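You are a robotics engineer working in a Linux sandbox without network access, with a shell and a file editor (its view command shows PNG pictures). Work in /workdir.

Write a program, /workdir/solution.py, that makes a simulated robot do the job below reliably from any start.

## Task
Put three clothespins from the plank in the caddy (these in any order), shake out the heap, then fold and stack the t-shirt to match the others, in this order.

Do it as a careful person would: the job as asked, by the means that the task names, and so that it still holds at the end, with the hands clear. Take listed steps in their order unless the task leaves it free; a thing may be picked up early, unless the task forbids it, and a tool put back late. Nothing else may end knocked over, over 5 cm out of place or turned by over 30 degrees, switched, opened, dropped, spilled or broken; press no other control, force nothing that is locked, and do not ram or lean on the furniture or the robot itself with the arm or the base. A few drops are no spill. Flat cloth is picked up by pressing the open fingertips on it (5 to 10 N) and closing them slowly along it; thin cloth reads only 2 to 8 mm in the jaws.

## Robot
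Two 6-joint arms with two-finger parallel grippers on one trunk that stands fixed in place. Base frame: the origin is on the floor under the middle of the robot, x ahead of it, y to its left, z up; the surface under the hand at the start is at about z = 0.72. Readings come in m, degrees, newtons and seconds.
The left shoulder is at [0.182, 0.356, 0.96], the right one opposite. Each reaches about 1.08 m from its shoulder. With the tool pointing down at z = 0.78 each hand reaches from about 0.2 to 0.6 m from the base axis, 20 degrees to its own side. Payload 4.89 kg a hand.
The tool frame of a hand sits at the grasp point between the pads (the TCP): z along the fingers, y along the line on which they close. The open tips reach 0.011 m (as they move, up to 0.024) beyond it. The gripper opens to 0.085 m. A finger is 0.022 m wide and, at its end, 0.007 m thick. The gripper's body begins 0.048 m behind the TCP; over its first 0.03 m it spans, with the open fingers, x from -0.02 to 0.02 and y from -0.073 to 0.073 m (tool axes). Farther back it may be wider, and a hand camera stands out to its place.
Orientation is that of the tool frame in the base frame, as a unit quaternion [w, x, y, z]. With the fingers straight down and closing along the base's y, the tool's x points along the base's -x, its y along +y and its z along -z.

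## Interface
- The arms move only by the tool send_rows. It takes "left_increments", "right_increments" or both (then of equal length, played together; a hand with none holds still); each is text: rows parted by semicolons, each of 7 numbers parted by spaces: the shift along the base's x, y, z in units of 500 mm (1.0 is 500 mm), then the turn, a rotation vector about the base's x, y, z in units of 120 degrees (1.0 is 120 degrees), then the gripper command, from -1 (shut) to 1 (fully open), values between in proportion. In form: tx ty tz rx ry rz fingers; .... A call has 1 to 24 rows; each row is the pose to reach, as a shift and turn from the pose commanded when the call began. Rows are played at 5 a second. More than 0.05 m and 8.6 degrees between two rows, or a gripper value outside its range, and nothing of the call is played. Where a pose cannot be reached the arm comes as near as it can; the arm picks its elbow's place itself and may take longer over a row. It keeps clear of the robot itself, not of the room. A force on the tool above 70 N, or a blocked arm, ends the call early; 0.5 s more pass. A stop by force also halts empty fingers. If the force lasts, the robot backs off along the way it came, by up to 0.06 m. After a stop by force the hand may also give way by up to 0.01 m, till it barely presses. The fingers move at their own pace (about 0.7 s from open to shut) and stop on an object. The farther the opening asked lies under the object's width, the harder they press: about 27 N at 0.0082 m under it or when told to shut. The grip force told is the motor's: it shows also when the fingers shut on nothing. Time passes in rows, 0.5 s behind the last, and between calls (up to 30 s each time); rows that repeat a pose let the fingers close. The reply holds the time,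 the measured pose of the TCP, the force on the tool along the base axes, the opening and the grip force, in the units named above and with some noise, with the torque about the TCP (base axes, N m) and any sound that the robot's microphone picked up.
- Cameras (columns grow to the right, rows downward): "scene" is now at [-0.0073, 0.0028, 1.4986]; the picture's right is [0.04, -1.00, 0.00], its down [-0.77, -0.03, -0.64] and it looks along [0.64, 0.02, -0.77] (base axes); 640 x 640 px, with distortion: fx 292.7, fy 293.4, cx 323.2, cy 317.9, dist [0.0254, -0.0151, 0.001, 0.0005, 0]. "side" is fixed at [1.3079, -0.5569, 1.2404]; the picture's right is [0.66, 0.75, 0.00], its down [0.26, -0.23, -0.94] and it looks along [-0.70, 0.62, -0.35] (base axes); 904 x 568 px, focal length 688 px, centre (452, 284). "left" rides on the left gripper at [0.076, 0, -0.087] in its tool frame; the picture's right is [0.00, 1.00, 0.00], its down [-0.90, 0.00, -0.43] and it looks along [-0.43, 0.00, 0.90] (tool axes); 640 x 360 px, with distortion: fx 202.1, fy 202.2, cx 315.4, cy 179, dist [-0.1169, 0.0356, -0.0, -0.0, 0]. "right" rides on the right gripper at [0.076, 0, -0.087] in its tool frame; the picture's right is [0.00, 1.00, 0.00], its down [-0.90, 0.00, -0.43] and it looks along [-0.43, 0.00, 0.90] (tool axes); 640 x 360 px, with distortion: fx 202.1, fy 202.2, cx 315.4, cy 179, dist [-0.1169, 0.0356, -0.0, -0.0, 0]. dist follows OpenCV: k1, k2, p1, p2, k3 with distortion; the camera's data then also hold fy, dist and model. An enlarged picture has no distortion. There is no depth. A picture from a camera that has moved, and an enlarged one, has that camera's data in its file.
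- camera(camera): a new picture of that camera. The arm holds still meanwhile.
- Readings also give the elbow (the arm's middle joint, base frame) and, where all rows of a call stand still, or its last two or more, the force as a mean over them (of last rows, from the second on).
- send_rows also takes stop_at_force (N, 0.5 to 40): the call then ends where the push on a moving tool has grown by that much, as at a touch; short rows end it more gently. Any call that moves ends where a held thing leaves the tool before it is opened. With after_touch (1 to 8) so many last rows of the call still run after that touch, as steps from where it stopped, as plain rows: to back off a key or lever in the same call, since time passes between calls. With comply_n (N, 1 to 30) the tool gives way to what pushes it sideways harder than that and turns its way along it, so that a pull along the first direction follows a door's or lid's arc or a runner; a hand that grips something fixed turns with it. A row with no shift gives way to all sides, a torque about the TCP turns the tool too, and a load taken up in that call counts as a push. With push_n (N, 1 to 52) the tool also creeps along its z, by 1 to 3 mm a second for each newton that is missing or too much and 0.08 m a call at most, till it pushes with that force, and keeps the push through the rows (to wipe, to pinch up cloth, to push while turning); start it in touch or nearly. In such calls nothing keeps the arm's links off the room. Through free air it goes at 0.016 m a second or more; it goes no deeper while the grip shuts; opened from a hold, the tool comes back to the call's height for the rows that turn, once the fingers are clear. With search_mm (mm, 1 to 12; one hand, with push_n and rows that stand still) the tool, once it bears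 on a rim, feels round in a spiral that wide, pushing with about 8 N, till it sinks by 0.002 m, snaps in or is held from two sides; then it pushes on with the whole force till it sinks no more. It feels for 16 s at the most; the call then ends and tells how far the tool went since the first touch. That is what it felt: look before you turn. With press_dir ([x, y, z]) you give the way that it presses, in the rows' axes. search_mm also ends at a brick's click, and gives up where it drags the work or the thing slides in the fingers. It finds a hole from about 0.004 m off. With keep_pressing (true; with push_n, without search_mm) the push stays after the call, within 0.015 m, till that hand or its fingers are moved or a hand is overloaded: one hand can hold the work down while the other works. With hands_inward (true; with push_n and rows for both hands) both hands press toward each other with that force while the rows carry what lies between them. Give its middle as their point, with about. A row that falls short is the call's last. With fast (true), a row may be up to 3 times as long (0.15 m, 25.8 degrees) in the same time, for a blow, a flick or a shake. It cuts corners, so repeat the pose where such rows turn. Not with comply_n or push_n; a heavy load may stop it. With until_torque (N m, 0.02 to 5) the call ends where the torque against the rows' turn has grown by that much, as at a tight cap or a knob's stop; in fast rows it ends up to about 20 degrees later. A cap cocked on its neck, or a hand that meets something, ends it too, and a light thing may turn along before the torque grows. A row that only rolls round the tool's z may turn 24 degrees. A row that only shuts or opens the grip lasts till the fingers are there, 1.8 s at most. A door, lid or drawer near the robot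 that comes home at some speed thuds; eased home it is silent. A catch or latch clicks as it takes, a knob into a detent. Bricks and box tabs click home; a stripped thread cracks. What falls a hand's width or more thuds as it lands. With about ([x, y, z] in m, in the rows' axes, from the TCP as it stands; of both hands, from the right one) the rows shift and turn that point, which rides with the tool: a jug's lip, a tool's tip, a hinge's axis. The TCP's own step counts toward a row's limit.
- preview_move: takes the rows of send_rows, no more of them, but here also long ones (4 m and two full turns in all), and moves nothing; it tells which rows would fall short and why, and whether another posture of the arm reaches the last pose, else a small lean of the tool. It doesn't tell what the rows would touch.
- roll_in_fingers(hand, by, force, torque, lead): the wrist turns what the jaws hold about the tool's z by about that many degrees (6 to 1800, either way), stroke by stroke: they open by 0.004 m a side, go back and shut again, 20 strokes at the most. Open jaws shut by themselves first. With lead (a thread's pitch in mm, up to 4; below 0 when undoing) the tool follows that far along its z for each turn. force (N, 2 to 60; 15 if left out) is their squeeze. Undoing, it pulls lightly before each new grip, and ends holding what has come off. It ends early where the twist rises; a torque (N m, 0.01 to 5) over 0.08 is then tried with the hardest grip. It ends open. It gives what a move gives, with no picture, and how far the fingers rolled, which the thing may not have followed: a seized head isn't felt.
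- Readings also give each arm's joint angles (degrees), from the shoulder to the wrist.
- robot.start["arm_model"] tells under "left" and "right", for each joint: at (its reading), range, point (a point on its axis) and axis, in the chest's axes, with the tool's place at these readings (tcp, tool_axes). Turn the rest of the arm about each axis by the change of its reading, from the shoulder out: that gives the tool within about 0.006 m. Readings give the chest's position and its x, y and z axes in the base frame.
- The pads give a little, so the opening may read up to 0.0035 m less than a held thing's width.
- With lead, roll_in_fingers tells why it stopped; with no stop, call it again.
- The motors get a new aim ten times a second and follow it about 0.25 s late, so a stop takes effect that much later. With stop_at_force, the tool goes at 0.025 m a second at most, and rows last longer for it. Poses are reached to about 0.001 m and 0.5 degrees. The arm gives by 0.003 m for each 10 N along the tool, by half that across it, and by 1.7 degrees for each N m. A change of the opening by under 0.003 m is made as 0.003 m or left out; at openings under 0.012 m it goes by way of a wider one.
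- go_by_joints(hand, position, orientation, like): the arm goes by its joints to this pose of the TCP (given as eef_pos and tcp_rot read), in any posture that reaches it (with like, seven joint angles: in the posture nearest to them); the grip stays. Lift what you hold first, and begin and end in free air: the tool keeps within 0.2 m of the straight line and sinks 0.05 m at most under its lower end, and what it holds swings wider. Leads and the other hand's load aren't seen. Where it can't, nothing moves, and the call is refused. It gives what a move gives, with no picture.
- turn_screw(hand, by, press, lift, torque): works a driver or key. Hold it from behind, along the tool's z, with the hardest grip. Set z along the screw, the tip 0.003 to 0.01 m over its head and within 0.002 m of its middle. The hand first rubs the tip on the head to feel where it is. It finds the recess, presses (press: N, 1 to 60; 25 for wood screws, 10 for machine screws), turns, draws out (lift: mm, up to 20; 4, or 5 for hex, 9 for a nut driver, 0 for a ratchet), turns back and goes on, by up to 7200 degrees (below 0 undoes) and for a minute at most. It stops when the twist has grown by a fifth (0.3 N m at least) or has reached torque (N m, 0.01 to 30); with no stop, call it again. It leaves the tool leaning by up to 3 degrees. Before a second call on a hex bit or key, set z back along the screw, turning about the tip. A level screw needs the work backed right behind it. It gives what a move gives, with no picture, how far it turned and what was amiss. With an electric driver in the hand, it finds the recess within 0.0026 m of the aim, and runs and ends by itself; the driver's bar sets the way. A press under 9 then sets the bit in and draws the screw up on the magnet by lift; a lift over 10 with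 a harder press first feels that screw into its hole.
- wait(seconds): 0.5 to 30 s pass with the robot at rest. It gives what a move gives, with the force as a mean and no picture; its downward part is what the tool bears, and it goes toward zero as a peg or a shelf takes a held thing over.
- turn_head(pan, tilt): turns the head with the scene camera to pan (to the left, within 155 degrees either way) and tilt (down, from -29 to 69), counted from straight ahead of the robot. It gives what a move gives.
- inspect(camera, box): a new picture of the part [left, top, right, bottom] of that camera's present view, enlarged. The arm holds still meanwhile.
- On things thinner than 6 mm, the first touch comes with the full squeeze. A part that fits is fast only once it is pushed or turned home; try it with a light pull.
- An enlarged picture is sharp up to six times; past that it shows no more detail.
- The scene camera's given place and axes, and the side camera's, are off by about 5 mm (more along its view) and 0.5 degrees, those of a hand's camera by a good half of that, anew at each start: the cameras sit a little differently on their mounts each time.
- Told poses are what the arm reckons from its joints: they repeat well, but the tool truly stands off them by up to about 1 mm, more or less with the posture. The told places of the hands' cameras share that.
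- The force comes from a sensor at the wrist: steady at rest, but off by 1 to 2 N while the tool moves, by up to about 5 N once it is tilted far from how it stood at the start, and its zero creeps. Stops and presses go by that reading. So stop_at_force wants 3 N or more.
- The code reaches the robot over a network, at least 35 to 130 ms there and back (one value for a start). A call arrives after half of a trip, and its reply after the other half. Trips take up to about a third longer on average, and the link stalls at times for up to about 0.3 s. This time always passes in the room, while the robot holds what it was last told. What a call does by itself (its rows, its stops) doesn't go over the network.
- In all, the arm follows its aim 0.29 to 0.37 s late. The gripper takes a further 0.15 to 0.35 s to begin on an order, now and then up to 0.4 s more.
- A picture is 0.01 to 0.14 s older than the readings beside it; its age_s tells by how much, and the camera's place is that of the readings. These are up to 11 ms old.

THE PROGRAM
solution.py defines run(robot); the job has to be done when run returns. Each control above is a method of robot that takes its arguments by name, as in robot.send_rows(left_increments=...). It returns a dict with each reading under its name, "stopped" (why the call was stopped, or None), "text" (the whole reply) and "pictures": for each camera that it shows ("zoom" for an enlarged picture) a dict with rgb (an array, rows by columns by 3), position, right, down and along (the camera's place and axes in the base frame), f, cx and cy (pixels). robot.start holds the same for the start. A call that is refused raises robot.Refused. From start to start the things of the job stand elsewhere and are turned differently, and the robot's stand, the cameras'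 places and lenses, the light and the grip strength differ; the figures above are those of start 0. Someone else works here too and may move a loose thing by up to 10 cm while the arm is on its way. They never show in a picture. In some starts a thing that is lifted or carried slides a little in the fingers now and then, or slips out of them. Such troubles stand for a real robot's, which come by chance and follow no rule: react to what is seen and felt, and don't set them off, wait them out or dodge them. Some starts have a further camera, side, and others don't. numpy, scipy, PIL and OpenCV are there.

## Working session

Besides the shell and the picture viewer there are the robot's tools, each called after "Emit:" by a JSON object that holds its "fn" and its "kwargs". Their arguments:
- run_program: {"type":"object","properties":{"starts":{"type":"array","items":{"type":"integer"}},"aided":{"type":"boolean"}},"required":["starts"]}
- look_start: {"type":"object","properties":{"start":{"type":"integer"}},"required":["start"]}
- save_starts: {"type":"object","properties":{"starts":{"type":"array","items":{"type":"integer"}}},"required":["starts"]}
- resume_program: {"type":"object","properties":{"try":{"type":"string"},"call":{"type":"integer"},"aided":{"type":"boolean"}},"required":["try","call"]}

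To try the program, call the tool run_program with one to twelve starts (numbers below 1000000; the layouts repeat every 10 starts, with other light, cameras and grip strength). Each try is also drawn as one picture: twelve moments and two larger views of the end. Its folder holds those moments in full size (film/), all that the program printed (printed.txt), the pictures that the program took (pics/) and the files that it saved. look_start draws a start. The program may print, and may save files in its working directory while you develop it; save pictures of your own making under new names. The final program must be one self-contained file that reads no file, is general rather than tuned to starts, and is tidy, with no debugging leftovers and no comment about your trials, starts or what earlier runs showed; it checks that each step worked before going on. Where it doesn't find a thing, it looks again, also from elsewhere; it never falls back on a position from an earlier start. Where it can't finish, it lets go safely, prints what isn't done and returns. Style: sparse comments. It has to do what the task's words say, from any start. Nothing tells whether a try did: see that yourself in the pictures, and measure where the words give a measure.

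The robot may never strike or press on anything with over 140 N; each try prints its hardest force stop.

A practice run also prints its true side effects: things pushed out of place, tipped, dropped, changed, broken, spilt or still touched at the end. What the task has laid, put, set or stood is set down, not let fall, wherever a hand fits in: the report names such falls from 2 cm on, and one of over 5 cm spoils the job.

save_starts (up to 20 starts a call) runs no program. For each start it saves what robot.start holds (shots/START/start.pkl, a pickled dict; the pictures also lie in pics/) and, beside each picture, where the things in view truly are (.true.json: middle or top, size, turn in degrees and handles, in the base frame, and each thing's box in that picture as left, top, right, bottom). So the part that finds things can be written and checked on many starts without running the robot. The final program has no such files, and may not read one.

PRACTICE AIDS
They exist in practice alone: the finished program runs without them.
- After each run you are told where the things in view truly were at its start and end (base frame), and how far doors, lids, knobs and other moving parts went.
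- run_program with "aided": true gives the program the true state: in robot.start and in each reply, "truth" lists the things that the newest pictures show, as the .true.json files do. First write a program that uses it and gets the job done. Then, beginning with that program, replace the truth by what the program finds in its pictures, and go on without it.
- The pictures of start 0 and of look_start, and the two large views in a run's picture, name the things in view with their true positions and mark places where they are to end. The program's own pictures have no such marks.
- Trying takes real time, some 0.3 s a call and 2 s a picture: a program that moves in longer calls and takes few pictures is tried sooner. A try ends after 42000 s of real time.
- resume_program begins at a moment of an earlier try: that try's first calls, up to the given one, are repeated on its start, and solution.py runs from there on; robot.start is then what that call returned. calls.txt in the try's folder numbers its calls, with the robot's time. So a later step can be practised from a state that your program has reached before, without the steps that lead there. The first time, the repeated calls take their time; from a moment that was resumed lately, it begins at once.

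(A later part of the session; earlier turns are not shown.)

```bash
cd /workdir; cat src/f_pile.py src/z_run.py src/z_dbg.py src/x_debug.py; cat dbg.sh mk.sh
```

```text
# Strokes in the pile's frame: the point touched, the way into the pile, how far the stroke is off that way, and whether it is on top.
EDGES = [(-0.188, 0, 0), (-0.188, 0.03, -1), (-0.183, 0.06, -8), (0.182, 0, 180), (0.182, 0.043, 180), (0.182, 0.085, 180)] \
    + [(ahead, 0.145, -90) for ahead in (-0.09, -0.045, 0, 0.06, 0.12)]
PUSHES = np.array([(ahead, side * aside, side * way, skew, 0) for ahead, aside, way in EDGES for side in (1, -1) for skew in (-22, 0, 22)])
DRAGS = np.stack(combinations((-0.08, 0, 0.1), (-0.07, 0, 0.07), np.arange(0, 360, 30), 0, 1), -1)
RUN_UP = 0.04


def stray(box, aim):
    """About how far the pile's corners are from where they should be."""
    return np.hypot(norm(box.centre - aim.centre), 0.25 * np.radians(wrap(box.yaw - aim.yaw)))


def slide(pile, contact, way, step, on_top=0):
    """The pile after a point of it is moved by a step."""
    point = pile.at(*contact)
    arm = point - pile.centre
    yaw = pile.yaw + np.degrees((1.6 - 0.9 * on_top) * step * dot(left_of(arm), way) / (0.03 + dot(arm, arm)))
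    return Box(point + step * way - Box(0, yaw).at(*contact), yaw, pile.length, pile.width)


class Pile:
    """Slides the pile to where both hands reach it, and home again."""

    def __init__(self, rig, scene):
        self.rig, self.scene, self.hand = rig, scene, scene.inner
        self.home, self.drawn, self.loaded = scene.pile, False, False
        self.work = self.work_place()

    def overhang(self, xy):
        """How far xy lies outside of the pile's board, the plank and the gap between them."""
        board, plank = self.scene.board, self.scene.plank
        gap = Box(0.35 * board.centre + 0.65 * plank.centre, plank.yaw, 0.3, 0.1)
        return np.min([thing.distance(xy) for thing in (board, plank, gap)], 0)

    def lap(self, pile):
        """How far the pile still reaches onto its board; once off it, it would catch on the board's edge."""
        board = self.scene.board
        sides = [side for box in (pile, board) for side in (box.length * box.along, box.width * box.across)]
        return np.min([sum(np.abs(dot(side, way)) for side in sides) / 2 - np.abs(dot(pile.centre - board.centre, way))
                       for way in map(unit, sides)], 0)

    def effort(self, pile):
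        """How hard it is to lay the shirt on the pile there, mainly from its easier side."""
        pairs = sorted(both_ways(CREASES), key=lambda pair: drape_cost(pile, pair))[:2]
        easier, harder = sorted(effort_of(self.scene, drape(pile, pair))[0] for pair in pairs)
        return easier + 0.15 * min(harder, 250)

    def work_place(self):
        """A near place at which both hands reach the pile, and where its board or the plank still bears it."""
        scene, home = self.scene, self.home
        x, y, turn = combinations(np.arange(-0.4, 0.4, 0.02), np.arange(0, 0.5, 0.02), np.arange(-90, 91, 5))
        piles = Box(home.centre + np.stack([x, scene.side * y], -1), home.yaw + turn, home.length, home.width)
        cost = 100 * np.hypot(x, y) + 100 * y + 0.5 * np.abs(turn) + 600 * over(self.overhang(piles.centre) + 0.01)
        cost += 1000 * over(scene.table.distance(piles.rim()).max(0) + 0.005) + 2000 * over(0.06 - self.lap(piles))
        cost += 300 * over(0.0035 * np.abs(turn) - np.hypot(x, y))
        rough = cost + 1000 * np.min([drape_cost(piles, pair) for pair in both_ways(CREASES)], 0)
        places = [(cost[i], Box(piles.centre[i], piles.yaw[i], home.length, home.width)) for i in varied(rough, piles, 30, 0.045, 12)]
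        return min(places, key=lambda place: place[0] + self.effort(place[1]))[1]

    def play(self, start, strokes, step):
        """The piles and the costs after each step of every stroke from every start."""
        scene, (*contact, inwards, skew, on_top) = self.scene, strokes.T
        pile = start = Box(start.centre[:, None], start.yaw[:, None], start.length, start.width)
        way = toward(start.yaw + inwards + skew)

        def finger_cost(xy):
            span, outward = reach(self.hand, xy), np.maximum(dot(way, unit(xy - AXIS[self.hand])), 2 * on_top - 1)
            return (over(span - 0.98 - 0.06 * np.minimum(outward, 0.2)) + over(0.29 - span) + over(0.135 - scene.bench.distance(xy))
                    + over(0.08 - scene.caddy.distance(xy)) + on_top * over(scene.board.distance(xy) + 0.03))

        cost = finger_cost(start.at(*contact) - RUN_UP * (1 - on_top)[:, None] * toward(start.yaw + inwards))
        for _ in range(7):
            pile = slide(pile, contact, way, step, on_top)
            slipping = (1 - on_top) * over(np.abs(skew + start.yaw - pile.yaw) - 40) / 300
            tipping = np.where(on_top, over(scene.board.distance(pile.centre) + 0.02), 0.2 * over(self.overhang(pile.centre) - 0.01))
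            tipping += 1.5 * over(0.05 - self.lap(pile))
            bumping = over(scene.table.distance(pile.centre) + 0.15) + 0.3 * over(0.1 - pile.distance(scene.caddy.centre))
            beyond = over(reach(self.hand, pile.centre) - max(reach(self.hand, self.home.centre), 0.75)) \
                + over(scene.bench.distance(self.home.centre) - scene.bench.distance(pile.centre))
            cost = np.maximum(cost, finger_cost(pile.at(*contact)) + slipping + tipping + bumping + 0.3 * beyond)
            yield pile.centre, pile.yaw, 3 * cost + 0.004 + 0.02 * on_top

    def best_stroke(self, aim, strokes):
        """The first stroke and its length in the series that comes nearest the aim; None if none helps."""
        pile = self.scene.pile
        piles, spent, firsts = Box(pile.centre[None], np.array([pile.yaw]), pile.length, pile.width), np.zeros(1), None
        least, best = stray(pile, aim), None
        step = np.clip(least / 7, 0.004, 0.025)
        for _ in range(int(np.clip(least / 0.07, 2, 5))):
            centres, yaws, costs = (np.array(part) for part in zip(*self.play(piles, strokes, step)))
            piles = Box(centres.reshape(-1, 2), yaws.ravel())
            spent = (spent[:, None] + costs).ravel() + 0.05 * stray(piles, aim) + 0.0003 * np.abs(wrap(piles.yaw - aim.yaw))
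            total = spent + stray(piles, aim)
            order = np.argsort(total)[:30000]
            cells = np.round(at_height(piles.centre[order], piles.yaw[order] / 230) / (1.5 * step)) @ (1, 1e3, 1e6)
            kept = order[np.sort(np.unique(cells, return_index=True)[1])[:100]]
            count, parent, stroke = np.unravel_index(kept, yaws.shape)
            firsts = np.stack([stroke, count + 1], -1) if firsts is None else firsts[parent]
            piles, spent = Box(piles.centre[kept], piles.yaw[kept], pile.length, pile.width), spent[kept]
            if total[kept[0]] < least:
                least, best = total[kept[0]], (strokes[firsts[0, 0]], step * firsts[0, 1])
        return best

    def drag(self, path):
        """Slides the pile by pressing on its top; tells whether it did."""
        rig, hand = self.rig, self.hand
        rig.move(*rig.travel(hand, to(path[0], PILE_Z + 0.02, heading(path[0] - AXIS[hand]), (0, 0), 0)))
        if not rig.move({hand: to(z=PILE_Z - 0.03), 'pace': 0.008}, touch=4):
            return False
        rig.move({hand: to(), 'rows': 4}, {hand: to(path[-1]), 'pace': 0.014}, press=9)
        return True

    def pushing_poses(self, path, yaws, below):
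        """The spread fingers turn with the edge, keep over the things below, and lean away from what lies on top."""
        scene, hand = self.scene, self.hand
        path = np.vstack([path[0] - RUN_UP * toward(yaws[0]), path - 0.011 * toward(yaws)])
        edge = Box(path, np.append(yaws[0], yaws))
        tilt = 8 * self.loaded * edge.along
        roll = np.abs(sine(dot(within_reach(hand, to(path, PLANK_Z, 0, tilt))[:, 4:6], edge.across)))
        gap = np.clip(0.016 / (roll.max() + 1e-3) - 0.007, 0.035, OPEN)
        room = np.min([thing.distance(edge.at(0, side * gap / 2)) for thing in below for side in (1, -1)], 0)
        level = np.maximum.accumulate(np.interp(room, (0.03, 0.05), (PLANK_Z, TABLE_Z)))
        z = level + 0.006 + roll * (gap / 2 + 0.004) - 0.012 * (gap / OPEN) ** 2.5
        options = [to(path, z, natural_yaw(hand, yaws[0] + flip, path[0]) + edge.yaw - yaws[0], tilt, gap) for flip in (0, 180)]
        return min(((scene.clash(hand, within_reach(hand, poses), pile=0).max(), poses) for poses in options), key=lambda option: option[0])

    def push(self, path, yaws, *below):
        """Slides a thing by its edge; tells whether it did."""
        rig, hand = self.rig, self.hand
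        cost, poses = self.pushing_poses(path, yaws, (self.scene.board, *below))
        if cost > 60:
            return False
        rig.move(*rig.travel(hand, poses[0] + [0, 0, 0.09, 0, 0, 0, 0], PILE_Z + 0.09))
        if rig.move({hand: poses[0], 'pace': 0.01}, touch=4):
            return False
        jammed = rig.move(*({hand: pose} for pose in poses[1:]), touch=6.5)
        if jammed:
            # A fold underneath may hook on the board's edge; rising fingers lift it over.
            way, (*xy, z) = unit(poses[-1, :2] - poses[1, :2]), rig.pose[hand][:3]
            rest = poses[(poses[:, :2] - xy) @ way > 0.01] + [0, 0, 0.008, 0, 0, 0, 0]
            jammed = rig.move({hand: to(xy + 0.007 * way, z + 0.008), 'rows': 3}, *({hand: pose} for pose in rest), touch=9)
        back = rig.pose[hand][:2] - 0.025 * toward(yaws[0] + rig.pose[hand][3] - poses[0, 3])
        rig.move({hand: to(back, max(rig.pose[hand][2], PLANK_Z) + 0.004), 'pace': FINE}, {hand: to(z=PILE_Z + 0.09), 'pace': LAY})
        return not jammed

    def stroke(self, contact, inwards, skew, on_top, length):
        piles, count = [self.scene.pile], int(length / 0.015) + 1
        for _ in range(count):
            piles.append(slide(piles[-1], contact, toward(piles[0].yaw + inwards + skew), length / count, on_top))
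        path, yaws = np.array([pile.at(*contact) for pile in piles]), np.array([pile.yaw + inwards for pile in piles])
        done = self.drag(path) if on_top else self.push(path, yaws, self.scene.plank)
        self.scene.pile = piles[-1 if done else 0]
        return done

    def slide_to(self, aim, there):
        """Stroke by stroke, with a look after each, until there(pile, strokes so far)."""
        scene = self.scene
        strokes = usual = PUSHES if self.loaded else np.vstack([PUSHES, DRAGS])
        for count in itertools.count():
            pile = scene.see_pile(z=STACKED_Z) if self.loaded else scene.see_pile()
            best = count < 16 and not there(pile, count) and self.best_stroke(aim, strokes)
            if not best:
                return pile
            (ahead, aside, *how), length = best
            strokes = usual if self.stroke((ahead, aside), *how, length) else strokes[norm(strokes[:, :2] - (ahead, aside)) > 0.01]

    def draw_out(self):
        def there(pile, count):
            return stray(pile, self.work) < 0.05 and self.lap(pile) > 0.04 and self.effort(pile) < self.effort(self.work) + 15 + 3 * count

        if self.effort(self.slide_to(self.work, there)) > 180:
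            raise Trouble('the pile does not come within reach of both hands')
        self.drawn = True

    def push_home(self):
        self.drawn = False
        pile = self.slide_to(self.home, lambda pile, count: stray(pile, self.home) < 0.016 + 0.001 * count)
        if norm(pile.centre - self.home.centre) > 0.04 or abs(wrap(pile.yaw - self.home.yaw)) > 15:
            raise Trouble('the pile is not back in its place')

    def straighten_plank(self):
        """If the pile has drawn the plank along, pushes that back by the side that stands out."""
        scene, home = self.scene, self.scene.plank
        sides, share = toward(np.arange(0, 360, 90)), np.linspace(1, 0, 6)
        for attempt in range(5):
            plank, score = find_plank([scene.look(self.hand, home.centre, 0.38 + 0.02 * attempt)], around(home.centre, 0.13))
            if score < 0.3:
                continue
            shift, turn = plank.centre - home.centre, wrap(plank.yaw - home.yaw, 180)
            if norm(shift) < 0.025 and abs(turn) < 15:
                return
            side = sides[(sides @ home.local(plank.centre)).argmax()]
            planks = Box(home.centre + share[:, None] * shift, home.yaw + share * turn)
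            self.push(planks.at(*side * PLANK.max(0)), planks.yaw + heading(-side))
        raise Trouble('the plank is not seen in its place')


def attempt(undone, what, step):
    try:
        step()
        return True
    except Trouble as trouble:
        undone.append('%s (%s)' % (what, trouble))
        return False


def do_job(rig, undone):
    scene = Scene(rig)
    pins, pile, caddy_home = Pins(rig, scene), Pile(rig, scene), scene.caddy.centre

    def clear_pins():
        pins.search(0)
        pins.move_caddy(pins.parking_place(pile.work), 0.03)
        pins.gather()

    def return_caddy():
        pins.move_caddy(caddy_home, 0.008)
        if gathered:
            pins.gather(pins.count())

    gathered = attempt(undone, 'the clothespins, and so the shirt', clear_pins)
    if gathered and not attempt(undone, 'folding and stacking the shirt', Shirt(rig, scene, pile).do):
        attempt(undone, 'putting the pile back', pile.push_home)
    attempt(undone, 'putting the plank back', pile.straighten_plank)
    attempt(undone, 'putting the caddy back', return_caddy)
    scene.clear(HANDS)


def run(robot):
    undone = []
    attempt(undone, 'the job', lambda: do_job(Rig(robot), undone))
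    print('Not done: ' + '; '.join(undone) if undone else 'The pins are in the caddy and the shirt is on its pile.')
CAP=400
_run=run
def run(robot):
    robot=Timed(robot); st={'tag':'','t0':None,'spent':0}
    trace_fn('find_table','find_plank','find_pins','fit_pin')
    trace(Scene,'see_pile','see_caddy')
    trace(Pins,'search','count','grip_for','draw_clear','pick','place','move_caddy','parking_place')
    trace(Pile,'work_place','stroke','pushing_poses','draw_out','push_home','straighten_plank')
    trace(Cloth,'pose'); trace(Hands,'pinch_line','pinch_tip','tauten')
    trace(Shirt,'overview','see','hang_up','open_diagonal','shake_out','spread','fold_across','half_frame','stack','put_down','advance','lies_neatly','take_off','do')
    def hook(cls,n,pre=None,post=None):
        f=getattr(cls,n)
        def g(s,*a,**k):
            if pre: pre(s,*a)
            o=f(s,*a,**k)
            if post: post(s,o,*a)
            return o
        setattr(cls,n,g)
    for n in ('hang_up','open_diagonal','spread','fold_across','stack'): hook(Shirt,n,(lambda n:lambda s,*a:st.update(tag=n))(n))
    def cap(s,first):
        if st['t0'] is None: st['t0']=robot.t
        if robot.t-st['t0']>CAP: raise Cap
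    hook(Shirt,'advance',cap)
    for n in ('draw_out','push_home'): hook(Pile,n,lambda s:st.update(t1=robot.t),lambda s,o:st.update(t0=(st['t0'] or 0)+robot.t-st['t1']))
    hook(Shirt,'stretch_out',post=lambda s,o,*a:snap_hands(s.rig,'stretch'))
    hook(Shirt,'lay',lambda s,*a:st.update(lay=0),lambda s,o,*a:(log('lay',o,show(s.hands.style),s.spot),st.pop('lay')))
    hook(Hands,'withdraw',post=lambda s,o,*a:st.update(out=st['tag']=='stack'))
    _legs,_move=Hands.legs,Rig.move
    def legs(s,*stops):
        L=_legs(s,*stops)
        if 'lay' in st and len(stops)>=5:
            log('stops',*(show(x) for x in stops)); S=in_steps([stop(s.line(),min(s.rig.pose[h][2] for h in HANDS)),*stops])[1:]
            for j in ((0,2,3,4,5) if st['tag']=='stack' else (0,2)):
                i=[i for i in range(len(S)) if np.allclose(S[i],stops[j])][0]; L[i]['snap']='%s%d'%(st['tag'],j)
        return L
    def move(s,*L,**k):
        part=[]
        for leg in L:
            part.append(leg)
            if 'snap' in leg: _move(s,*part,**k); part=[]; snap_hands(s,leg['snap'])
        return _move(s,*part,**k) if part else False
    Hands.legs,Rig.move=legs,move
    def shots(s):
        p=s.scene.pile; P=[[*q,z] for q in Box(p.centre,p.yaw,.5,.45).rim() for z in(.72,.82)]; snap(s.rig,'pile',P)
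    hook(Pile,'push_home',shots,lambda s,o:shots(s))
    try: _run(robot)
    except Cap: print('Not done: out of time')
    except Exception as e: log(traceback.format_exc()); print(repr(e))
    print('time',robot.t,'calls',robot.n)
import time, pickle, traceback
def log(*a):
    with open('log.txt','a') as f: print(*a,file=f)
np.set_printoptions(precision=3,suppress=True,linewidth=200)
def show(x):
    if isinstance(x,Box): return 'Box(%s %.1f %.3f %.3f)'%(x.centre,x.yaw,x.length,x.width) if np.ndim(x.yaw)==0 else 'Boxes'
    if isinstance(x,(tuple,list)): return '('+', '.join(show(y) for y in x[:5])+')'
    if isinstance(x,dict): return '{'+', '.join('%s: %s'%(k,show(v)) for k,v in x.items())+'}' if 'rgb' not in x else 'pic'
    if isinstance(x,np.ndarray): return str(x).replace('\n','') if x.size<16 else 'arr%s'%(x.shape,)
    if isinstance(x,float): return '%.3f'%x
    if isinstance(x,Cloth): return 'Cloth(%s area %.3f chest %s)'%(x.points.mean(0),len(x.points)*9e-6,show(x.chest))
    if callable(x) or isinstance(x,(Grid,Scene)): return '_'
    return str(x)
class Timed:
    def __init__(s,r): s.r=r; s.start=r.start; s.Refused=r.Refused; s.t=r.start.get('time_s',0); s.n=0; s.truth=r.start.get('truth',[]); s.k=0; s.pics=0
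    def __getattr__(s,k):
        def f(**kw):
            t=time.time(); o=getattr(s.r,k)(**kw); s.n+=1
            T=o.get('time_s',s.t); x=''
            if k in('camera','inspect'):
                s.truth=o.get('truth',[]); x=kw['camera']
            if k=='send_rows':
                n=max(len(v.split(';')) for q,v in kw.items() if q.endswith('increments'))
                x='rows %d '%n+' '.join('%s %s F%s g%.4f/%.0f'%(h[0],np.array(o[h+'_eef_pos']),np.array(o[h+'_force']),o[h+'_finger_gap'],o[h+'_gripper_force']) for h in HANDS if h+'_increments' in kw)
                if o['stopped']: x+=' STOP '+o['stopped']
                tx=o.get('text','')
                for l in tx.split('\n'):
                    if any(w in l for w in('short','sound','heard','slow','nearest')): x+=' | '+l[:200]
            log('  [%d %s w%.0f t%.1f+%.1f] %s'%(s.n,k[:4],time.time()-t,s.t,T-s.t,x)); s.t=T
            return o
        return f
def truth(r,*names):
    for t in r.truth:
        if any(n in t['name'] for n in names): log('   truth',t['name'],t.get('centre'),t.get('yaw'),t.get('size',''))
def snap(rig,tag,pts,cams=('side','scene')):
    r=rig.robot; r.k+=1
    for cam in cams:
        c=r.start['pictures'].get(cam)
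        if c is None: continue
        uv=project(c,np.array(pts,float)); h,w=c['rgb'].shape[:2]
        lo=np.clip(uv.min(0)-5,0,[w-20,h-20]); hi=np.clip(uv.max(0)+5,lo+20,[w,h])
        z=r.inspect(camera=cam,box=[int(lo[0]),int(lo[1]),int(hi[0]),int(hi[1])])['pictures']['zoom']
        cv2.imwrite('d%02d_%s_%s.jpg'%(r.k,tag,cam),z['rgb'][...,::-1])
    log('snap',r.k,tag)
def snap_hands(rig,tag,m=.16,**k):
    P=[rig.pose[h][:3] for h in HANDS]; snap(rig,tag,[[p[0]+a,p[1]+b,z] for p in P for a in(-m,m) for b in(-m,m) for z in (.72,p[2]+.05)],**k)
class Cap(Exception): pass
def trace(cls,*names,tell=()):
    for n in names:
        def mk(n,f):
            def g(self,*a,**k):
                log('>',n,show(a),show(k) if k else '')
                try: o=f(self,*a,**k)
                except Trouble as e: log('!',n,e); raise
                if o is not None: log('<',n,show(o))
                if tell: truth(self.rig.robot,*tell)
                return o
            return g
        setattr(cls,n,mk(n,getattr(cls,n)))
def trace_fn(*names):
    for n in names:
        def mk(n,f):
            def g(*a,**k):
                o=f(*a,**k); log('=',n,show(o)); return o
            return g
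        globals()[n]=mk(n,globals()[n])
def ticket():
    import os
    for i in range(99):
        try: os.mkdir('/tmp/ticket/%d'%i); return i
        except FileExistsError: pass
#!/bin/bash
/workdir/mk.sh a_rig.py b_see.py c_scene.py d_pins.py e_line.py f_pile.py g_shirt.py z_run.py x_debug.py ${1:-z_dbg.py}
#!/bin/bash
cd /workdir/src; cat "$@" > ../solution.py
```

```bash
cd /workdir; cat src/e_line.py src/g_shirt.py
```

```text
# Pairs of points by which the shirt is held, in its own frame.
SHOULDERS = [((-0.1, 0.17), (-0.1, -0.17))]
HEM = [((0.46, 0.23), (0.46, -0.23))]
FLANKS = [((0.46, s * 0.23), (0.08, s * 0.29)) for s in (1, -1)]
WAIST = [((WAISTLINE, 0.22), (WAISTLINE, -0.22))]
CREASES = [((-0.06, s * CREASE), (FOLD - 0.025, s * CREASE)) for s in (1, -1)]
PITCHES = np.array([0.0, 10, 19, 27, 34, -10, -20, -30, -40])

# The hands' way across the pile as they lay one side under and the chest over it: along, aside, height and roll.
DRAPE = [(-0.008, 0.143, 0.62, 0), (-0.008, 0.143, 0.555, 0), (-0.008, -0.097, 0.331, 0), (-0.008, -0.187, 0.301, 0),
         (-0.008, -0.157, 0.295, 0), (0, 0.117, 0.017, 22)]


def both_ways(pairs):
    return [np.array(pair)[::order] for pair in pairs for order in (1, -1)]


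def line_through(left, right):
    """The line from the right hand to the left one."""
    return Box((left + right) / 2, wrap(heading(left - right) - 90) + 90, norm(left - right))


def held_line(frame, pair):
    return line_through(frame.at(*pair[0]), frame.at(*pair[1]))


def body_side(pair):
    """The side of the hands' line on which the shirt's chest lies."""
    return np.sign(line_through(*pair).local(0)[1])


def tips_of(line, back=0.0):
    return {hand: line.at(SIDE[hand] * line.length / 2, back) for hand in HANDS}


def awkward(line, limit, back=0.0):
    """Cost of having the hands at a line's ends: too far out, too close in, or one in the other arm's way."""
    tips, cost, gaps, crossed = tips_of(line, back), 0, [], True
    for hand, tip in tips.items():
        span = reach(hand, tip)
        ahead, aside = np.moveaxis(Box(tip, heading(tip - AXIS[hand])).local(tips[OTHER[hand]]), -1, 0)
        gaps.append(np.hypot(over(ahead), aside))
        crossed = crossed & (SIDE[hand] * aside > 0)
        cost = cost + over(span - limit) + 8 * over(span - limit - 0.04) + 5 * over(0.36 - span) + 5 * over(0.28 - tip[..., 0])
    gap = np.minimum(*gaps) * np.where(crossed, -1, 1)
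    return cost + 0.25 * over(0.18 - gap) + 5 * over(0.125 - gap)


def drape_cost(pile, pair):
    line = held_line(Box(pile.at(CHEST), pile.yaw), pair)
    return awkward(line, 0.965) + awkward(line, 1.02, 0.3 * body_side(pair))


def stop(line, z, back=0.0, pace=CARRY, roll=0.0):
    return np.array([*line.at(0, back), line.yaw, line.length, z, roll, pace])


def in_steps(stops, longest=0.3):
    """Adds stops where the line turns or goes far, so that the hands keep their distance."""
    steps = [stops[0]]
    for a, b in zip(stops, stops[1:]):
        count = int(max(abs(b[2] - a[2]) / 12, norm((b - a)[[0, 1, 4]]) / longest)) + 1
        steps += [np.append((a + (b - a) * k / count)[:6], b[6]) for k in range(1, count + 1)]
    return np.array(steps)


def lifting(line, first):
    """The stops from a line on the table up to the height of the first stop of a lay."""
    return [stop(line, TABLE_Z), stop(line, TABLE_Z + 0.06, pace=0.03), stop(Box(line.centre, line.yaw, first[3]), first[4] - 0.06)]


def drape(pile, pair):
    stops = []
    for ahead, aside, height, roll in DRAPE:
        line = held_line(Box(pile.at(CHEST + ahead), pile.yaw), pair * [1, aside / CREASE])
        line.length += 0.015
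        stops.append(stop(line, PILE_Z + height, 0, 0.04 if stops else CARRY, roll * body_side(pair)))
    return stops


def poses_at(hand, stops, pitch, flip):
    line, facing = Box(stops[:, :2], stops[:, 2], stops[:, 3]), -90 - 90 * SIDE[hand]
    tilt = pitch * toward(line.yaw + facing) + stops[:, 5:6] * line.across
    return to(tips_of(line)[hand], stops[:, 4], line.yaw + facing + flip, tilt)


def effort_of(scene, stops, flips=None):
    """How hard these stops and the way out are for the arms, and the lean and turn of each hand with which they are easiest."""
    stops, costs, balls, styles = in_steps([*stops, stops[-1]], 0.17), [], [], []
    for hand in HANDS:
        style = np.stack(combinations(PITCHES, [flips[hand]] if flips else (0, 180 * SIDE[hand])), -1)
        wanted = np.array([poses_at(hand, stops, *each) for each in style])
        wanted[:, -1, :3] += 0.06 * UP - 0.05 * finger_axis(wanted[:, -1, 4:6])
        poses = within_reach(hand, wanted.reshape(-1, 7), 2.5).reshape(wanted.shape)
        forced = norm(poses[..., 4:6] - wanted[..., 4:6])
        cost = scene.clash(hand, poses).max(1) + np.abs(style) @ (0.4, 0.03) + 0.3 * forced.mean(1)
        cost += 12 * (forced * (stops[:, 4] < PLANK_Z + 0.001)).max(1)
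        best = np.argsort(cost)[:12]
        costs.append(cost[best])
        styles.append(style[best])
        balls.append(skeleton(hand, poses[best])[0])
    gap = np.array([apart(left, balls[1]).min(1) for left in balls[0]])
    cost = costs[0][:, None] + costs[1] + 1000 * over(0.06 - gap) + 8000 * over(0.025 - gap)
    best = np.unravel_index(cost.argmin(), cost.shape)
    return cost.min(), {hand: style[index] for hand, style, index in zip(HANDS, styles, best)}


def varied(cost, boxes, count, shift, turn):
    """Indices of the cheapest boxes that lie this far, or are turned this much, from each other."""
    for _ in range(count):
        best = cost.argmin()
        yield best
        cost = np.where(norm(boxes.centre - boxes.centre[best]) / shift + np.abs(boxes.yaw - boxes.yaw[best]) / turn < 1, np.inf, cost)


class Hands:
    """Takes cloth up, and moves both hands as the ends of one line so that the cloth between them stays spread."""

    def __init__(self, rig, scene):
        self.rig, self.scene = rig, scene
        self.style, self.depth = dict.fromkeys(HANDS, (0.0, 0.0)), 0.002

    def line(self):
        return line_through(*(self.rig.pose[hand][:2] for hand in HANDS))

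    def flip(self, hand):
        """By how much the hand is turned from facing the other one, in half turns."""
        return 180 * np.round((self.rig.pose[hand][3] - self.line().yaw + 90 + 90 * SIDE[hand]) / 180)

    def legs(self, *stops):
        stops = in_steps([stop(self.line(), min(self.rig.pose[hand][2] for hand in HANDS)), *stops])[1:]
        poses = [poses_at(hand, stops, *self.style[hand]) for hand in HANDS]
        return [{'left': left, 'right': right, 'pace': pace} for left, right, pace in zip(*poses, stops[:, 6])]

    def level(self, xy):
        if self.scene.pile.distance(xy) < -0.05:
            return STACKED_Z
        return PLANK_Z if self.scene.plank.distance(xy) < 0.028 else TABLE_Z

    def pinch(self, poses, jaw, *before, sweep=0.0):
        """Presses the open fingertips on the cloth and shuts them along it; tells whether every hand has some."""
        def leg(up, shut, **options):
            return {hand: to(pose[:2] + shut * sweep, self.level(pose[:2]) - self.depth + 0.011 * sine(norm(pose[4:6])) + up,
                             pose[3], pose[4:6], (1 - shut) * jaw) for hand, pose in poses.items()} | options

        self.rig.move(*before, leg(0.09, 0), leg(0.045, 0), leg(0.018, 0), leg(0.006, 0), leg(0, 0, rows=2),
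                      leg(0, 0.35), leg(0, 0.7), leg(0.001, 1 - 0.01 / jaw), leg(0.001, 1, rows=2))
        held = all(self.rig.holds(hand) for hand in poses)
        self.depth = 0.002 if held else min(self.depth + 0.0012, 0.0045)
        return held

    def pinch_line(self, place, jaw):
        poses = {hand: poses_at(hand, place[None], *self.style[hand])[0] for hand in HANDS}
        if not self.pinch(poses, jaw, *self.legs(np.append(place[:4], (TABLE_Z + 0.12, 0, TRAVEL)))):
            self.rig.move(*self.withdraw(HANDS, jaw))
            raise Trouble('the fingers get no hold of the cloth')

    def pinch_tip(self, hand, tip, way, jaw, slack):
        """The hand follows the closing, so that the finger on the cloth stands still."""
        rig, xy = self.rig, tip + (jaw / 2 - 0.007) * way
        flip, turn, pitch = combinations((90, -90), np.arange(-slack, slack + 1, 5), PITCHES)
        yaw = natural_yaw(hand, heading(way) + flip + turn, xy)
        poses = to(xy, self.level(xy), yaw, pitch[:, None] * toward(yaw))
        gap = apart(skeleton(hand, poses)[0], skeleton(OTHER[hand], rig.sent[OTHER[hand]])[0])
        cost = self.scene.clash(hand, poses) + 0.7 * np.abs(turn) + np.abs(pitch) + 0.1 * np.abs(yaw - rig.pose[hand][3])
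        cost += 4000 * over(0.04 - gap)
        if cost.min() > 300:
            raise Trouble('the cloth is out of reach')
        pose = poses[cost.argmin()]
        closing = toward(pose[3] + 90)
        return self.pinch({hand: pose}, jaw, sweep=closing * np.sign(closing @ way) * (jaw / 2 - 0.003))

    def withdraw(self, hands, gap=0.03):
        """The legs that open these hands and draw the fingers out of the cloth."""
        back = {hand: self.rig.pose[hand][:3] - 0.05 * finger_axis(self.rig.sent[hand][4:6]) for hand in hands}
        return [{hand: to(gap=gap) for hand in hands}, {hand: to(xyz[:2], xyz[2]) for hand, xyz in back.items()} | {'pace': FINE},
                {hand: to(z=xyz[2] + 0.06) for hand, xyz in back.items()}]

    def shake(self, hands, z, stroke=0.08):
        """The legs of two sharp strokes down from z and back."""
        return [{hand: to(z=z - down) for hand in hands} for down in (stroke, 0, stroke, 0, 0)]

    def tauten(self, line, z, most):
        """Draws the hands apart until the cloth between them is just taut; gives that line."""
        def tension():
            return (self.rig.force('right') - self.rig.force('left'))[:2] @ line.along / 2

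        self.style = {hand: (0, self.flip(hand)) for hand in HANDS}
        slack, step, line = tension(), 0.05, Box(line.centre, line.yaw, line.length)
        while line.length < most:
            line.length, step = line.length + step, 0.03
            self.rig.move(*self.legs(stop(line, z), stop(line, z)))
            pull = tension() - slack
            if pull > 1.2:
                line.length -= min(over(pull - 2.5) / 150, 0.04)
                break
        return line


class Shirt:
    """Shakes the heap out, folds the hem half under, and then the sides as it lays the shirt on the pile."""

    def __init__(self, rig, scene, pile):
        self.rig, self.scene, self.pile, self.hands = rig, scene, pile, Hands(rig, scene)
        self.grid = Grid(scene.table, 0.003, 0.01)
        self.spot, self.yaw, self.let_go, self.steps_left = self.middle, 0.0, np.zeros((2, 2)), 17

    @property
    def limit(self):
        """The y at which the free part of the table begins."""
        scene = self.scene
        return scene.side * max((scene.side * thing.rim()[:, 1]).max() for thing in (scene.caddy, scene.plank, scene.pile))

    @property
    def middle(self):
        return np.array([self.scene.near + 0.4, (self.scene.end + self.limit) / 2])

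    def see(self, pictures, z=TABLE_Z + 0.006):
        return Cloth(self.grid, pictures, z, self.scene.pile.distance(self.grid.xy) > 0.04)

    def overview(self, *before):
        """Both hands look down on the shirt, each from its own side."""
        poses = {}
        for hand, xy in tips_of(Box(self.spot, 90, 0.38)).items():
            xy = AXIS[hand] + unit(xy - AXIS[hand]) * np.clip(reach(hand, xy), 0.35, 0.86)
            poses[hand] = to(xy, TABLE_Z + 0.42, -90 * SIDE[hand], (0, 0), OPEN)
        self.rig.move(*before, poses)
        cloth = self.see([self.rig.picture(hand) for hand in HANDS])
        self.spot = cloth.points.mean(0)
        return cloth

    def take_tip(self, hand, view, score, jaw=0.046, thickest=0.009, z=TABLE_Z + 0.006):
        """Pinches the tip of the cloth that scores highest, with a new look after a miss."""
        for attempt in range(3):
            cloth = self.see([self.scene.look(hand, *view)], z)
            scores = score(cloth.points) - 5 * over(self.scene.table.distance(cloth.points) + 0.02)
            if self.hands.pinch_tip(hand, *cloth.tip(scores), jaw, 45) and (attempt or self.rig.gap(hand) < thickest):
                return cloth
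            self.rig.move(*self.hands.withdraw([hand], jaw))
        raise Trouble('the fingers get no hold of the cloth')

    def hang_up(self):
        """The outer hand lifts the heap by a corner, shakes it and trails it; the inner one takes the lowest tip."""
        rig, scene, hand = self.rig, self.scene, self.scene.outer
        scene.clear([scene.inner])
        self.take_tip(hand, (self.spot, 0.42), lambda xy: norm(xy - xy.mean(0)) - 3 * over(reach(hand, xy) - 0.93),
                      0.06, OPEN, TABLE_Z + 0.015)
        top = np.array([scene.near + 0.14, scene.side * min(scene.side * self.limit + 0.16, 0.04)])
        top[0] = max(top[0], AXIS[hand][0] + np.sqrt(over(0.5 ** 2 - (top[1] - AXIS[hand][1]) ** 2)))
        way = unit(np.array([scene.near + 0.66, scene.end - scene.side * 0.1]) - top)
        start, yaw = rig.pose[hand][:2], rig.nearest_yaw(hand, heading(top - AXIS[hand]), top)
        rig.move({hand: to(z=TABLE_Z + 0.06), 'pace': 0.03}, {hand: to(start + 0.3 * (top - start), 1.15), 'pace': CARRY},
                 {hand: to(top, 1.6, yaw, 45 * arm_plane(hand, top))}, *self.hands.shake([hand], 1.6))
        rig.move({hand: to(top + 0.1 * way, 1.49), 'pace': CARRY}, {hand: to(top + 0.35 * way, 1.31), 'pace': CARRY},
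                 {hand: to(top + 0.58 * way, 1.2, tilt=20 * way), 'pace': CARRY})
        tip = top + 0.1 * way
        self.take_tip(scene.inner, (tip, 0.25, rig.nearest_yaw(scene.inner, heading(way) + 90, tip)), lambda xy: -(xy @ way))

    def stretch_out(self, lifted, line, z, most):
        """Brings both hands up to a line, and shakes the shirt between them before and after pulling it taut."""
        rig, hands = self.rig, self.hands
        rig.move({lifted: to(z=TABLE_Z + 0.06), 'pace': 0.03},
                 {hand: to(xy, z, rig.nearest_yaw(hand, line.yaw, xy), (0, 0)) for hand, xy in tips_of(line).items()},
                 *hands.shake(HANDS, z))
        return hands.tauten(line, z, most)

    def span(self):
        return norm(self.rig.pose['left'][:3] - self.rig.pose['right'][:3])

    def open_diagonal(self):
        """Lays the shirt down between the two corners, and trades one for the corner that trails; tells if the print is up."""
        rig, scene, hands = self.rig, self.scene, self.hands
        line = Box(self.middle + [0.05, scene.side * 0.03], 90, min(self.span(), 0.66))
        line = self.stretch_out(scene.inner, line, 1.36, 0.76)
        low = hands.legs(stop(line, 1.24, -0.17), stop(Box(line.centre, 90, line.length - 0.02), TABLE_Z + 0.04, 0.37, 0.06))
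        low[-1][scene.inner][2] += 0.1
        rig.move(*hands.shake(HANDS, 1.36)[:-1], *low)
        rig.move(*hands.withdraw([scene.outer], 0.05))
        cloth = self.take_tip(scene.outer, (line.at(0, 0.08), 0.4, 0), lambda xy: xy @ toward(-12 * scene.side))
        return cloth.inked > 0.0006

    def shake_out(self):
        """Ends with the shirt laid flat from a hem corner in the inner hand and a sleeve in the outer one."""
        scene = self.scene
        self.hang_up()
        side = 1 if self.open_diagonal() else -1
        line = self.stretch_out(scene.outer, Box(self.middle, 90, self.span() - 0.04), 1.4, 0.68)
        pair, = [pair for pair in both_ways(FLANKS) if pair[HANDS.index(scene.inner), 0] > FOLD and body_side(pair) == side]
        plans = self.plans(line, pair, SHIRT, line.length, self.places(SHIRT), 10)
        if not self.lay([(cost, [stop(line, 1.4)], stops, frame) for cost, stops, frame in plans], SHIRT):
            raise Trouble('the arms have no room to lay the shirt down')

    def grip_cost(self, line):
        scene, cost = self.scene, awkward(line, 0.87)
        for xy in tips_of(line).values():
            cost = cost + 5 * over(scene.table.distance(xy) + 0.04) + 3 * over(0.05 - np.abs(scene.plank.distance(xy)))
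            cost = cost + 3 * over(0.1 - scene.pile.distance(xy)) + 3 * over(0.08 - scene.caddy.distance(xy))
        return cost

    def stack_cost(self, frame, pair, pile):
        line = held_line(frame, pair)
        return self.grip_cost(line) + drape_cost(pile, pair) + 0.001 * np.abs(line.yaw - held_line(pile, pair).yaw)

    def places(self, shape):
        """Frames in which the shape lies on the free table and can be taken for the next fold, and their costs."""
        scene = self.scene
        x, y, yaw = combinations(np.arange(-0.27, 0.28, 0.03), np.arange(-0.54, 0.55, 0.03), np.arange(0, 360, 7.5))
        frames = Box(scene.table.at(x, y), yaw)
        if shape is HALF:
            cost = np.min([self.stack_cost(frames, pair, self.pile.work) for pair in both_ways(CREASES)], 0)
        else:
            cost = np.min([self.grip_cost(held_line(frames, pair)) for pair in both_ways(WAIST)], 0)
        best = np.argsort(cost + over(scene.table.distance(frames.at(*shape.T[..., None])) + 0.015).mean(0))[:5000]
        cells = square_cells(0.5, 0.09).reshape(-1, 2)
        cells = np.vstack([shape, cells[inward(shape, cells) > 0]])
        frames = Box(frames.centre[best], yaw[best])
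        points = frames.at(*cells.T[..., None])
        each = over(scene.table.distance(points) + 0.015) + 0.01 * (scene.plank.distance(points) < 0.01)
        for thing in (scene.caddy, scene.pile, self.pile.work if shape is HALF else scene.board):
            each += 2 * over(0.06 - thing.distance(points))
        return frames, cost[best] + np.where(np.abs(cells[:, 1]) > 0.25, 0.4, 1) @ each

    @staticmethod
    def plans(start, pair, shape, span, places, count):
        """Different ways to lay the shape down from this hold: the cost, the stops and its frame."""
        frames, cost = places
        side, drop = body_side(pair), np.abs(line_through(*pair).local(shape)[:, 1]).max()
        lines = held_line(frames, pair)
        lines.length = span
        halfway = Box((start.centre + lines.at(0, 0.8 * side * drop)) / 2, (start.yaw + lines.yaw) / 2, span)
        cost = cost + awkward(lines, 0.94) + awkward(lines, 1.0, 0.8 * side * drop) + awkward(halfway, 0.97)
        cost += 0.0003 * np.abs(lines.yaw - start.yaw) + 0.2 * awkward(lines, 1.0, side * (drop + 0.06))
        for best in varied(cost, lines, count, 0.08, 16):
            line, backs = Box(lines.centre[best], lines.yaw[best], span), np.linspace(0.6 * drop, drop + 0.06, 14)
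            high, low = (side * backs[(awkward(line, limit, side * backs) - 0.5 * backs).argmin()] for limit in (0.89, 0.97))
            yield cost[best], [stop(line, TABLE_Z + drop + 0.13, high), stop(line, TABLE_Z + drop + 0.02, low),
                               stop(line, TABLE_Z + 0.76 * drop, 0.8 * side * drop, LAY),
                               stop(line, TABLE_Z + 0.025, 0, LAY, 15 * side)], Box(frames.centre[best], frames.yaw[best])

    def next_effort(self, frame, shape):
        """How hard it will be to take the shape up from there for its next fold."""
        efforts = [300]
        for pair in both_ways(CREASES if shape is HALF else WAIST):
            line = held_line(frame, pair)
            stops = drape(self.pile.work, pair) if shape is HALF else [stop(line, 1.2)]
            if self.grip_cost(line) < 0.45:
                efforts.append(effort_of(self.scene, lifting(line, stops[0]) + stops)[0])
        return min(efforts)

    def lay(self, plans, shape=None, jaw=None):
        """Takes the shirt up unless it is held, shakes it and lays it down by the best plan; False if the arms fit none."""
        rig, hands, best = self.rig, self.hands, (np.inf,)
        for cost, lift, stops, frame in sorted(plans, key=lambda plan: plan[0])[:14]:
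            if cost + 0.03 < best[0]:
                effort, style = effort_of(self.scene, lift + stops, None if jaw else {hand: hands.flip(hand) for hand in HANDS})
                if effort < 160:
                    cost += (effort + (0 if shape is None else self.next_effort(frame, shape))) / 1000
                    best = min(best, (cost, lift, stops, frame, style), key=lambda plan: plan[0])
        if best[0] == np.inf:
            return False
        _, lift, stops, frame, hands.style = best
        if jaw:
            hands.pinch_line(lift[0], jaw)
        rig.move(*hands.legs(*lift[1:], stops[0]), *hands.shake(HANDS, stops[0][4], 0.06))
        if not all(rig.holds(hand) for hand in HANDS):
            raise Trouble('the shirt has slipped')
        rig.move(*hands.legs(*stops, stops[-1]))
        rig.move(*hands.withdraw(HANDS))
        self.spot, self.yaw = frame.at(0.13 if shape is SHIRT else 0.02), frame.yaw
        self.let_go = np.array([rig.pose[hand][:2] for hand in HANDS])
        return True

    def lay_anew(self, holds, shape, jaw):
        """Lays the shape out by the best of these (line, pair, span, cost) holds."""
        places, plans = self.places(shape), []
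        for line, pair, span, extra in holds:
            if self.grip_cost(line) < 0.45:
                plans += [(cost + extra + self.grip_cost(line), lifting(line, stops[0]), stops, frame)
                          for cost, stops, frame in self.plans(line, pair, shape, span, places, 8)]
        return self.lay(plans, shape, jaw)

    def spread(self, cloth, frame, shape, face_up):
        """Lays the open shirt out again with the print up; best by its hem, and not by the bunched corners last held."""
        holds = []
        for pair in both_ways(SHOULDERS + (HEM + FLANKS if shape is SHIRT else [])):
            points = np.array([cloth.inset(frame.at(*point)) for point in pair])
            line, bunched = line_through(*points), norm(points[:, None] - self.let_go).min(1) < 0.15
            span = np.clip(norm(pair[0] - pair[1]) - 0.01, line.length + 0.01, line.length + 0.06)
            cost = norm(frame.local(points) - pair).sum() + 0.2 * bunched.sum() + 0.3 * (pair[:, 0].min() < FOLD)
            holds.append((line, frame.local(points) * [1, 1 if face_up else -1], span, cost))
        return self.lay_anew(holds, SHIRT, 0.046)

    def fold_across(self, cloth, frame):
        """Lifts the flat shirt by its waist, and lays it down with the hem half underneath."""
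        low, high = cloth.ends(frame, 1, WAISTLINE)
        if min(-low, high) < 0.195 or max(-low, high) > 0.28:
            return False
        pairs = both_ways([((WAISTLINE, min(high, 0.245) - 0.02), (WAISTLINE, max(low, -0.245) + 0.02))])
        return self.lay_anew([(held_line(frame, pair), pair, 0.465, 0) for pair in pairs], HALF, 0.06)

    def half_frame(self, cloth, frame):
        """The frame of the half-folded shirt, set by its fold; None unless that lies square and in its place."""
        folds = np.array([cloth.ends(frame, 0, aside)[1] for aside in (-0.13, 0, 0.13)])
        necks = np.array([cloth.ends(frame, 0, aside)[0] for aside in (-0.073, 0.073)])
        low, high = cloth.ends(frame, 1, 0.14)
        excess = folds.mean() - necks.mean() - np.ptp(HALF[:, 0])
        if np.ptp(folds) > 0.03 or not -0.016 < excess < 0.022 or min(-low, high) < 0.2:
            return None
        return Box(frame.at(folds.mean() - FOLD - excess / 2), frame.yaw - 0.6 * np.degrees((folds[2] - folds[0]) / 0.26))

    def stack(self, frame):
        """Lifts the shirt along one crease, and lays it on the pile with both sides underneath."""
        pile, plans = self.scene.pile, []
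        for pair in both_ways(CREASES):
            stops = drape(pile, pair)
            plans.append((self.stack_cost(frame, pair, pile), lifting(held_line(frame, pair), stops[0]), stops, pile))
        return self.lay(plans, jaw=0.065)

    def lies_neatly(self):
        """Whether the shirt is smooth, nothing sticks out of the pile, and the lettering is square in its middle."""
        scene, pile, top = self.scene, self.scene.pile, PILE_Z + 0.02
        picture, grid = scene.look(scene.inner, pile.centre, 0.44), Grid(pile, 0.003, 0.1)
        cloth = Cloth(grid, [picture], top, scene.table.distance(grid.xy) < 0)
        if not cloth.chest:
            return False
        chest = Box(cloth.chest.centre, pile.yaw + wrap(cloth.chest.yaw - pile.yaw, 180))
        square = norm(chest.centre - pile.at(CHEST)) < 0.028 and abs(chest.yaw - pile.yaw) < 8
        return square and pile.distance(cloth.points).max() < 0.03 and wrinkles(picture, chest, top) < 5e-5

    def take_off(self):
        """Lifts the shirt off the pile again, to begin anew."""
        hand, xy = self.scene.inner, self.scene.pile.at(-0.06)
        if not any(self.hands.pinch({hand: to(xy, yaw=heading(xy - AXIS[hand]), tilt=(0, 0))}, 0.06) for _ in range(3)):
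            raise Trouble('the shirt lies untidily on the pile')
        self.pile.loaded = False
        self.put_down()

    def put_down(self):
        """After a mishap: lays what still hangs in a hand on the free table, and lifts both hands clear."""
        rig, scene = self.rig, self.scene
        holders = [hand for hand in (scene.outer, scene.inner) if rig.holds(hand)][:1]
        free = [hand for hand in HANDS if hand not in holders]
        rig.move(*self.hands.withdraw(free, OPEN))
        scene.clear(free)
        for hand in holders:
            xy = AXIS[hand] + unit(self.middle - AXIS[hand]) * min(reach(hand, self.middle), 0.88)
            rig.move({hand: to(z=1.55), 'pace': CARRY}, {hand: to(xy), 'pace': CARRY},
                     {hand: to(z=TABLE_Z + 0.1, tilt=(0, 0)), 'pace': 0.06})
            rig.move(*self.hands.withdraw([hand], OPEN))
        self.spot = self.middle if holders else self.spot

    def advance(self, first):
        """Looks at the shirt and does the step that its state calls for; tells whether it now lies on the pile."""
        cloth = self.overview()
        frame, shape, fit = cloth.pose(self.yaw)
        if fit > 0.68 and not first:
            half = cloth.chest and shape is HALF and self.half_frame(cloth, frame)
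            if half and not self.pile.drawn:
                self.scene.clear([self.scene.outer])
                self.pile.draw_out()
                return False
            if half and self.stack(half):
                return True
            if cloth.chest and shape is SHIRT and fit > 0.76 and self.fold_across(cloth, frame):
                return False
            if self.spread(cloth, frame, shape, bool(cloth.chest) or fit < 0.76):
                return False
        self.shake_out()
        return False

    def fold(self):
        for step in range(self.steps_left):
            self.steps_left -= 1
            try:
                if self.advance(step == 0):
                    return self.scene.clear([self.scene.outer])
            except Trouble:
                self.put_down()
        raise Trouble('the shirt does not come to lie as it should')

    def do(self):
        while True:
            self.fold()
            self.pile.loaded = True
            neat = self.lies_neatly()
            self.pile.push_home()
            if neat:
                return
            if self.steps_left < 8:
                raise Trouble('the shirt lies untidily on the pile')
            self.take_off()
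```

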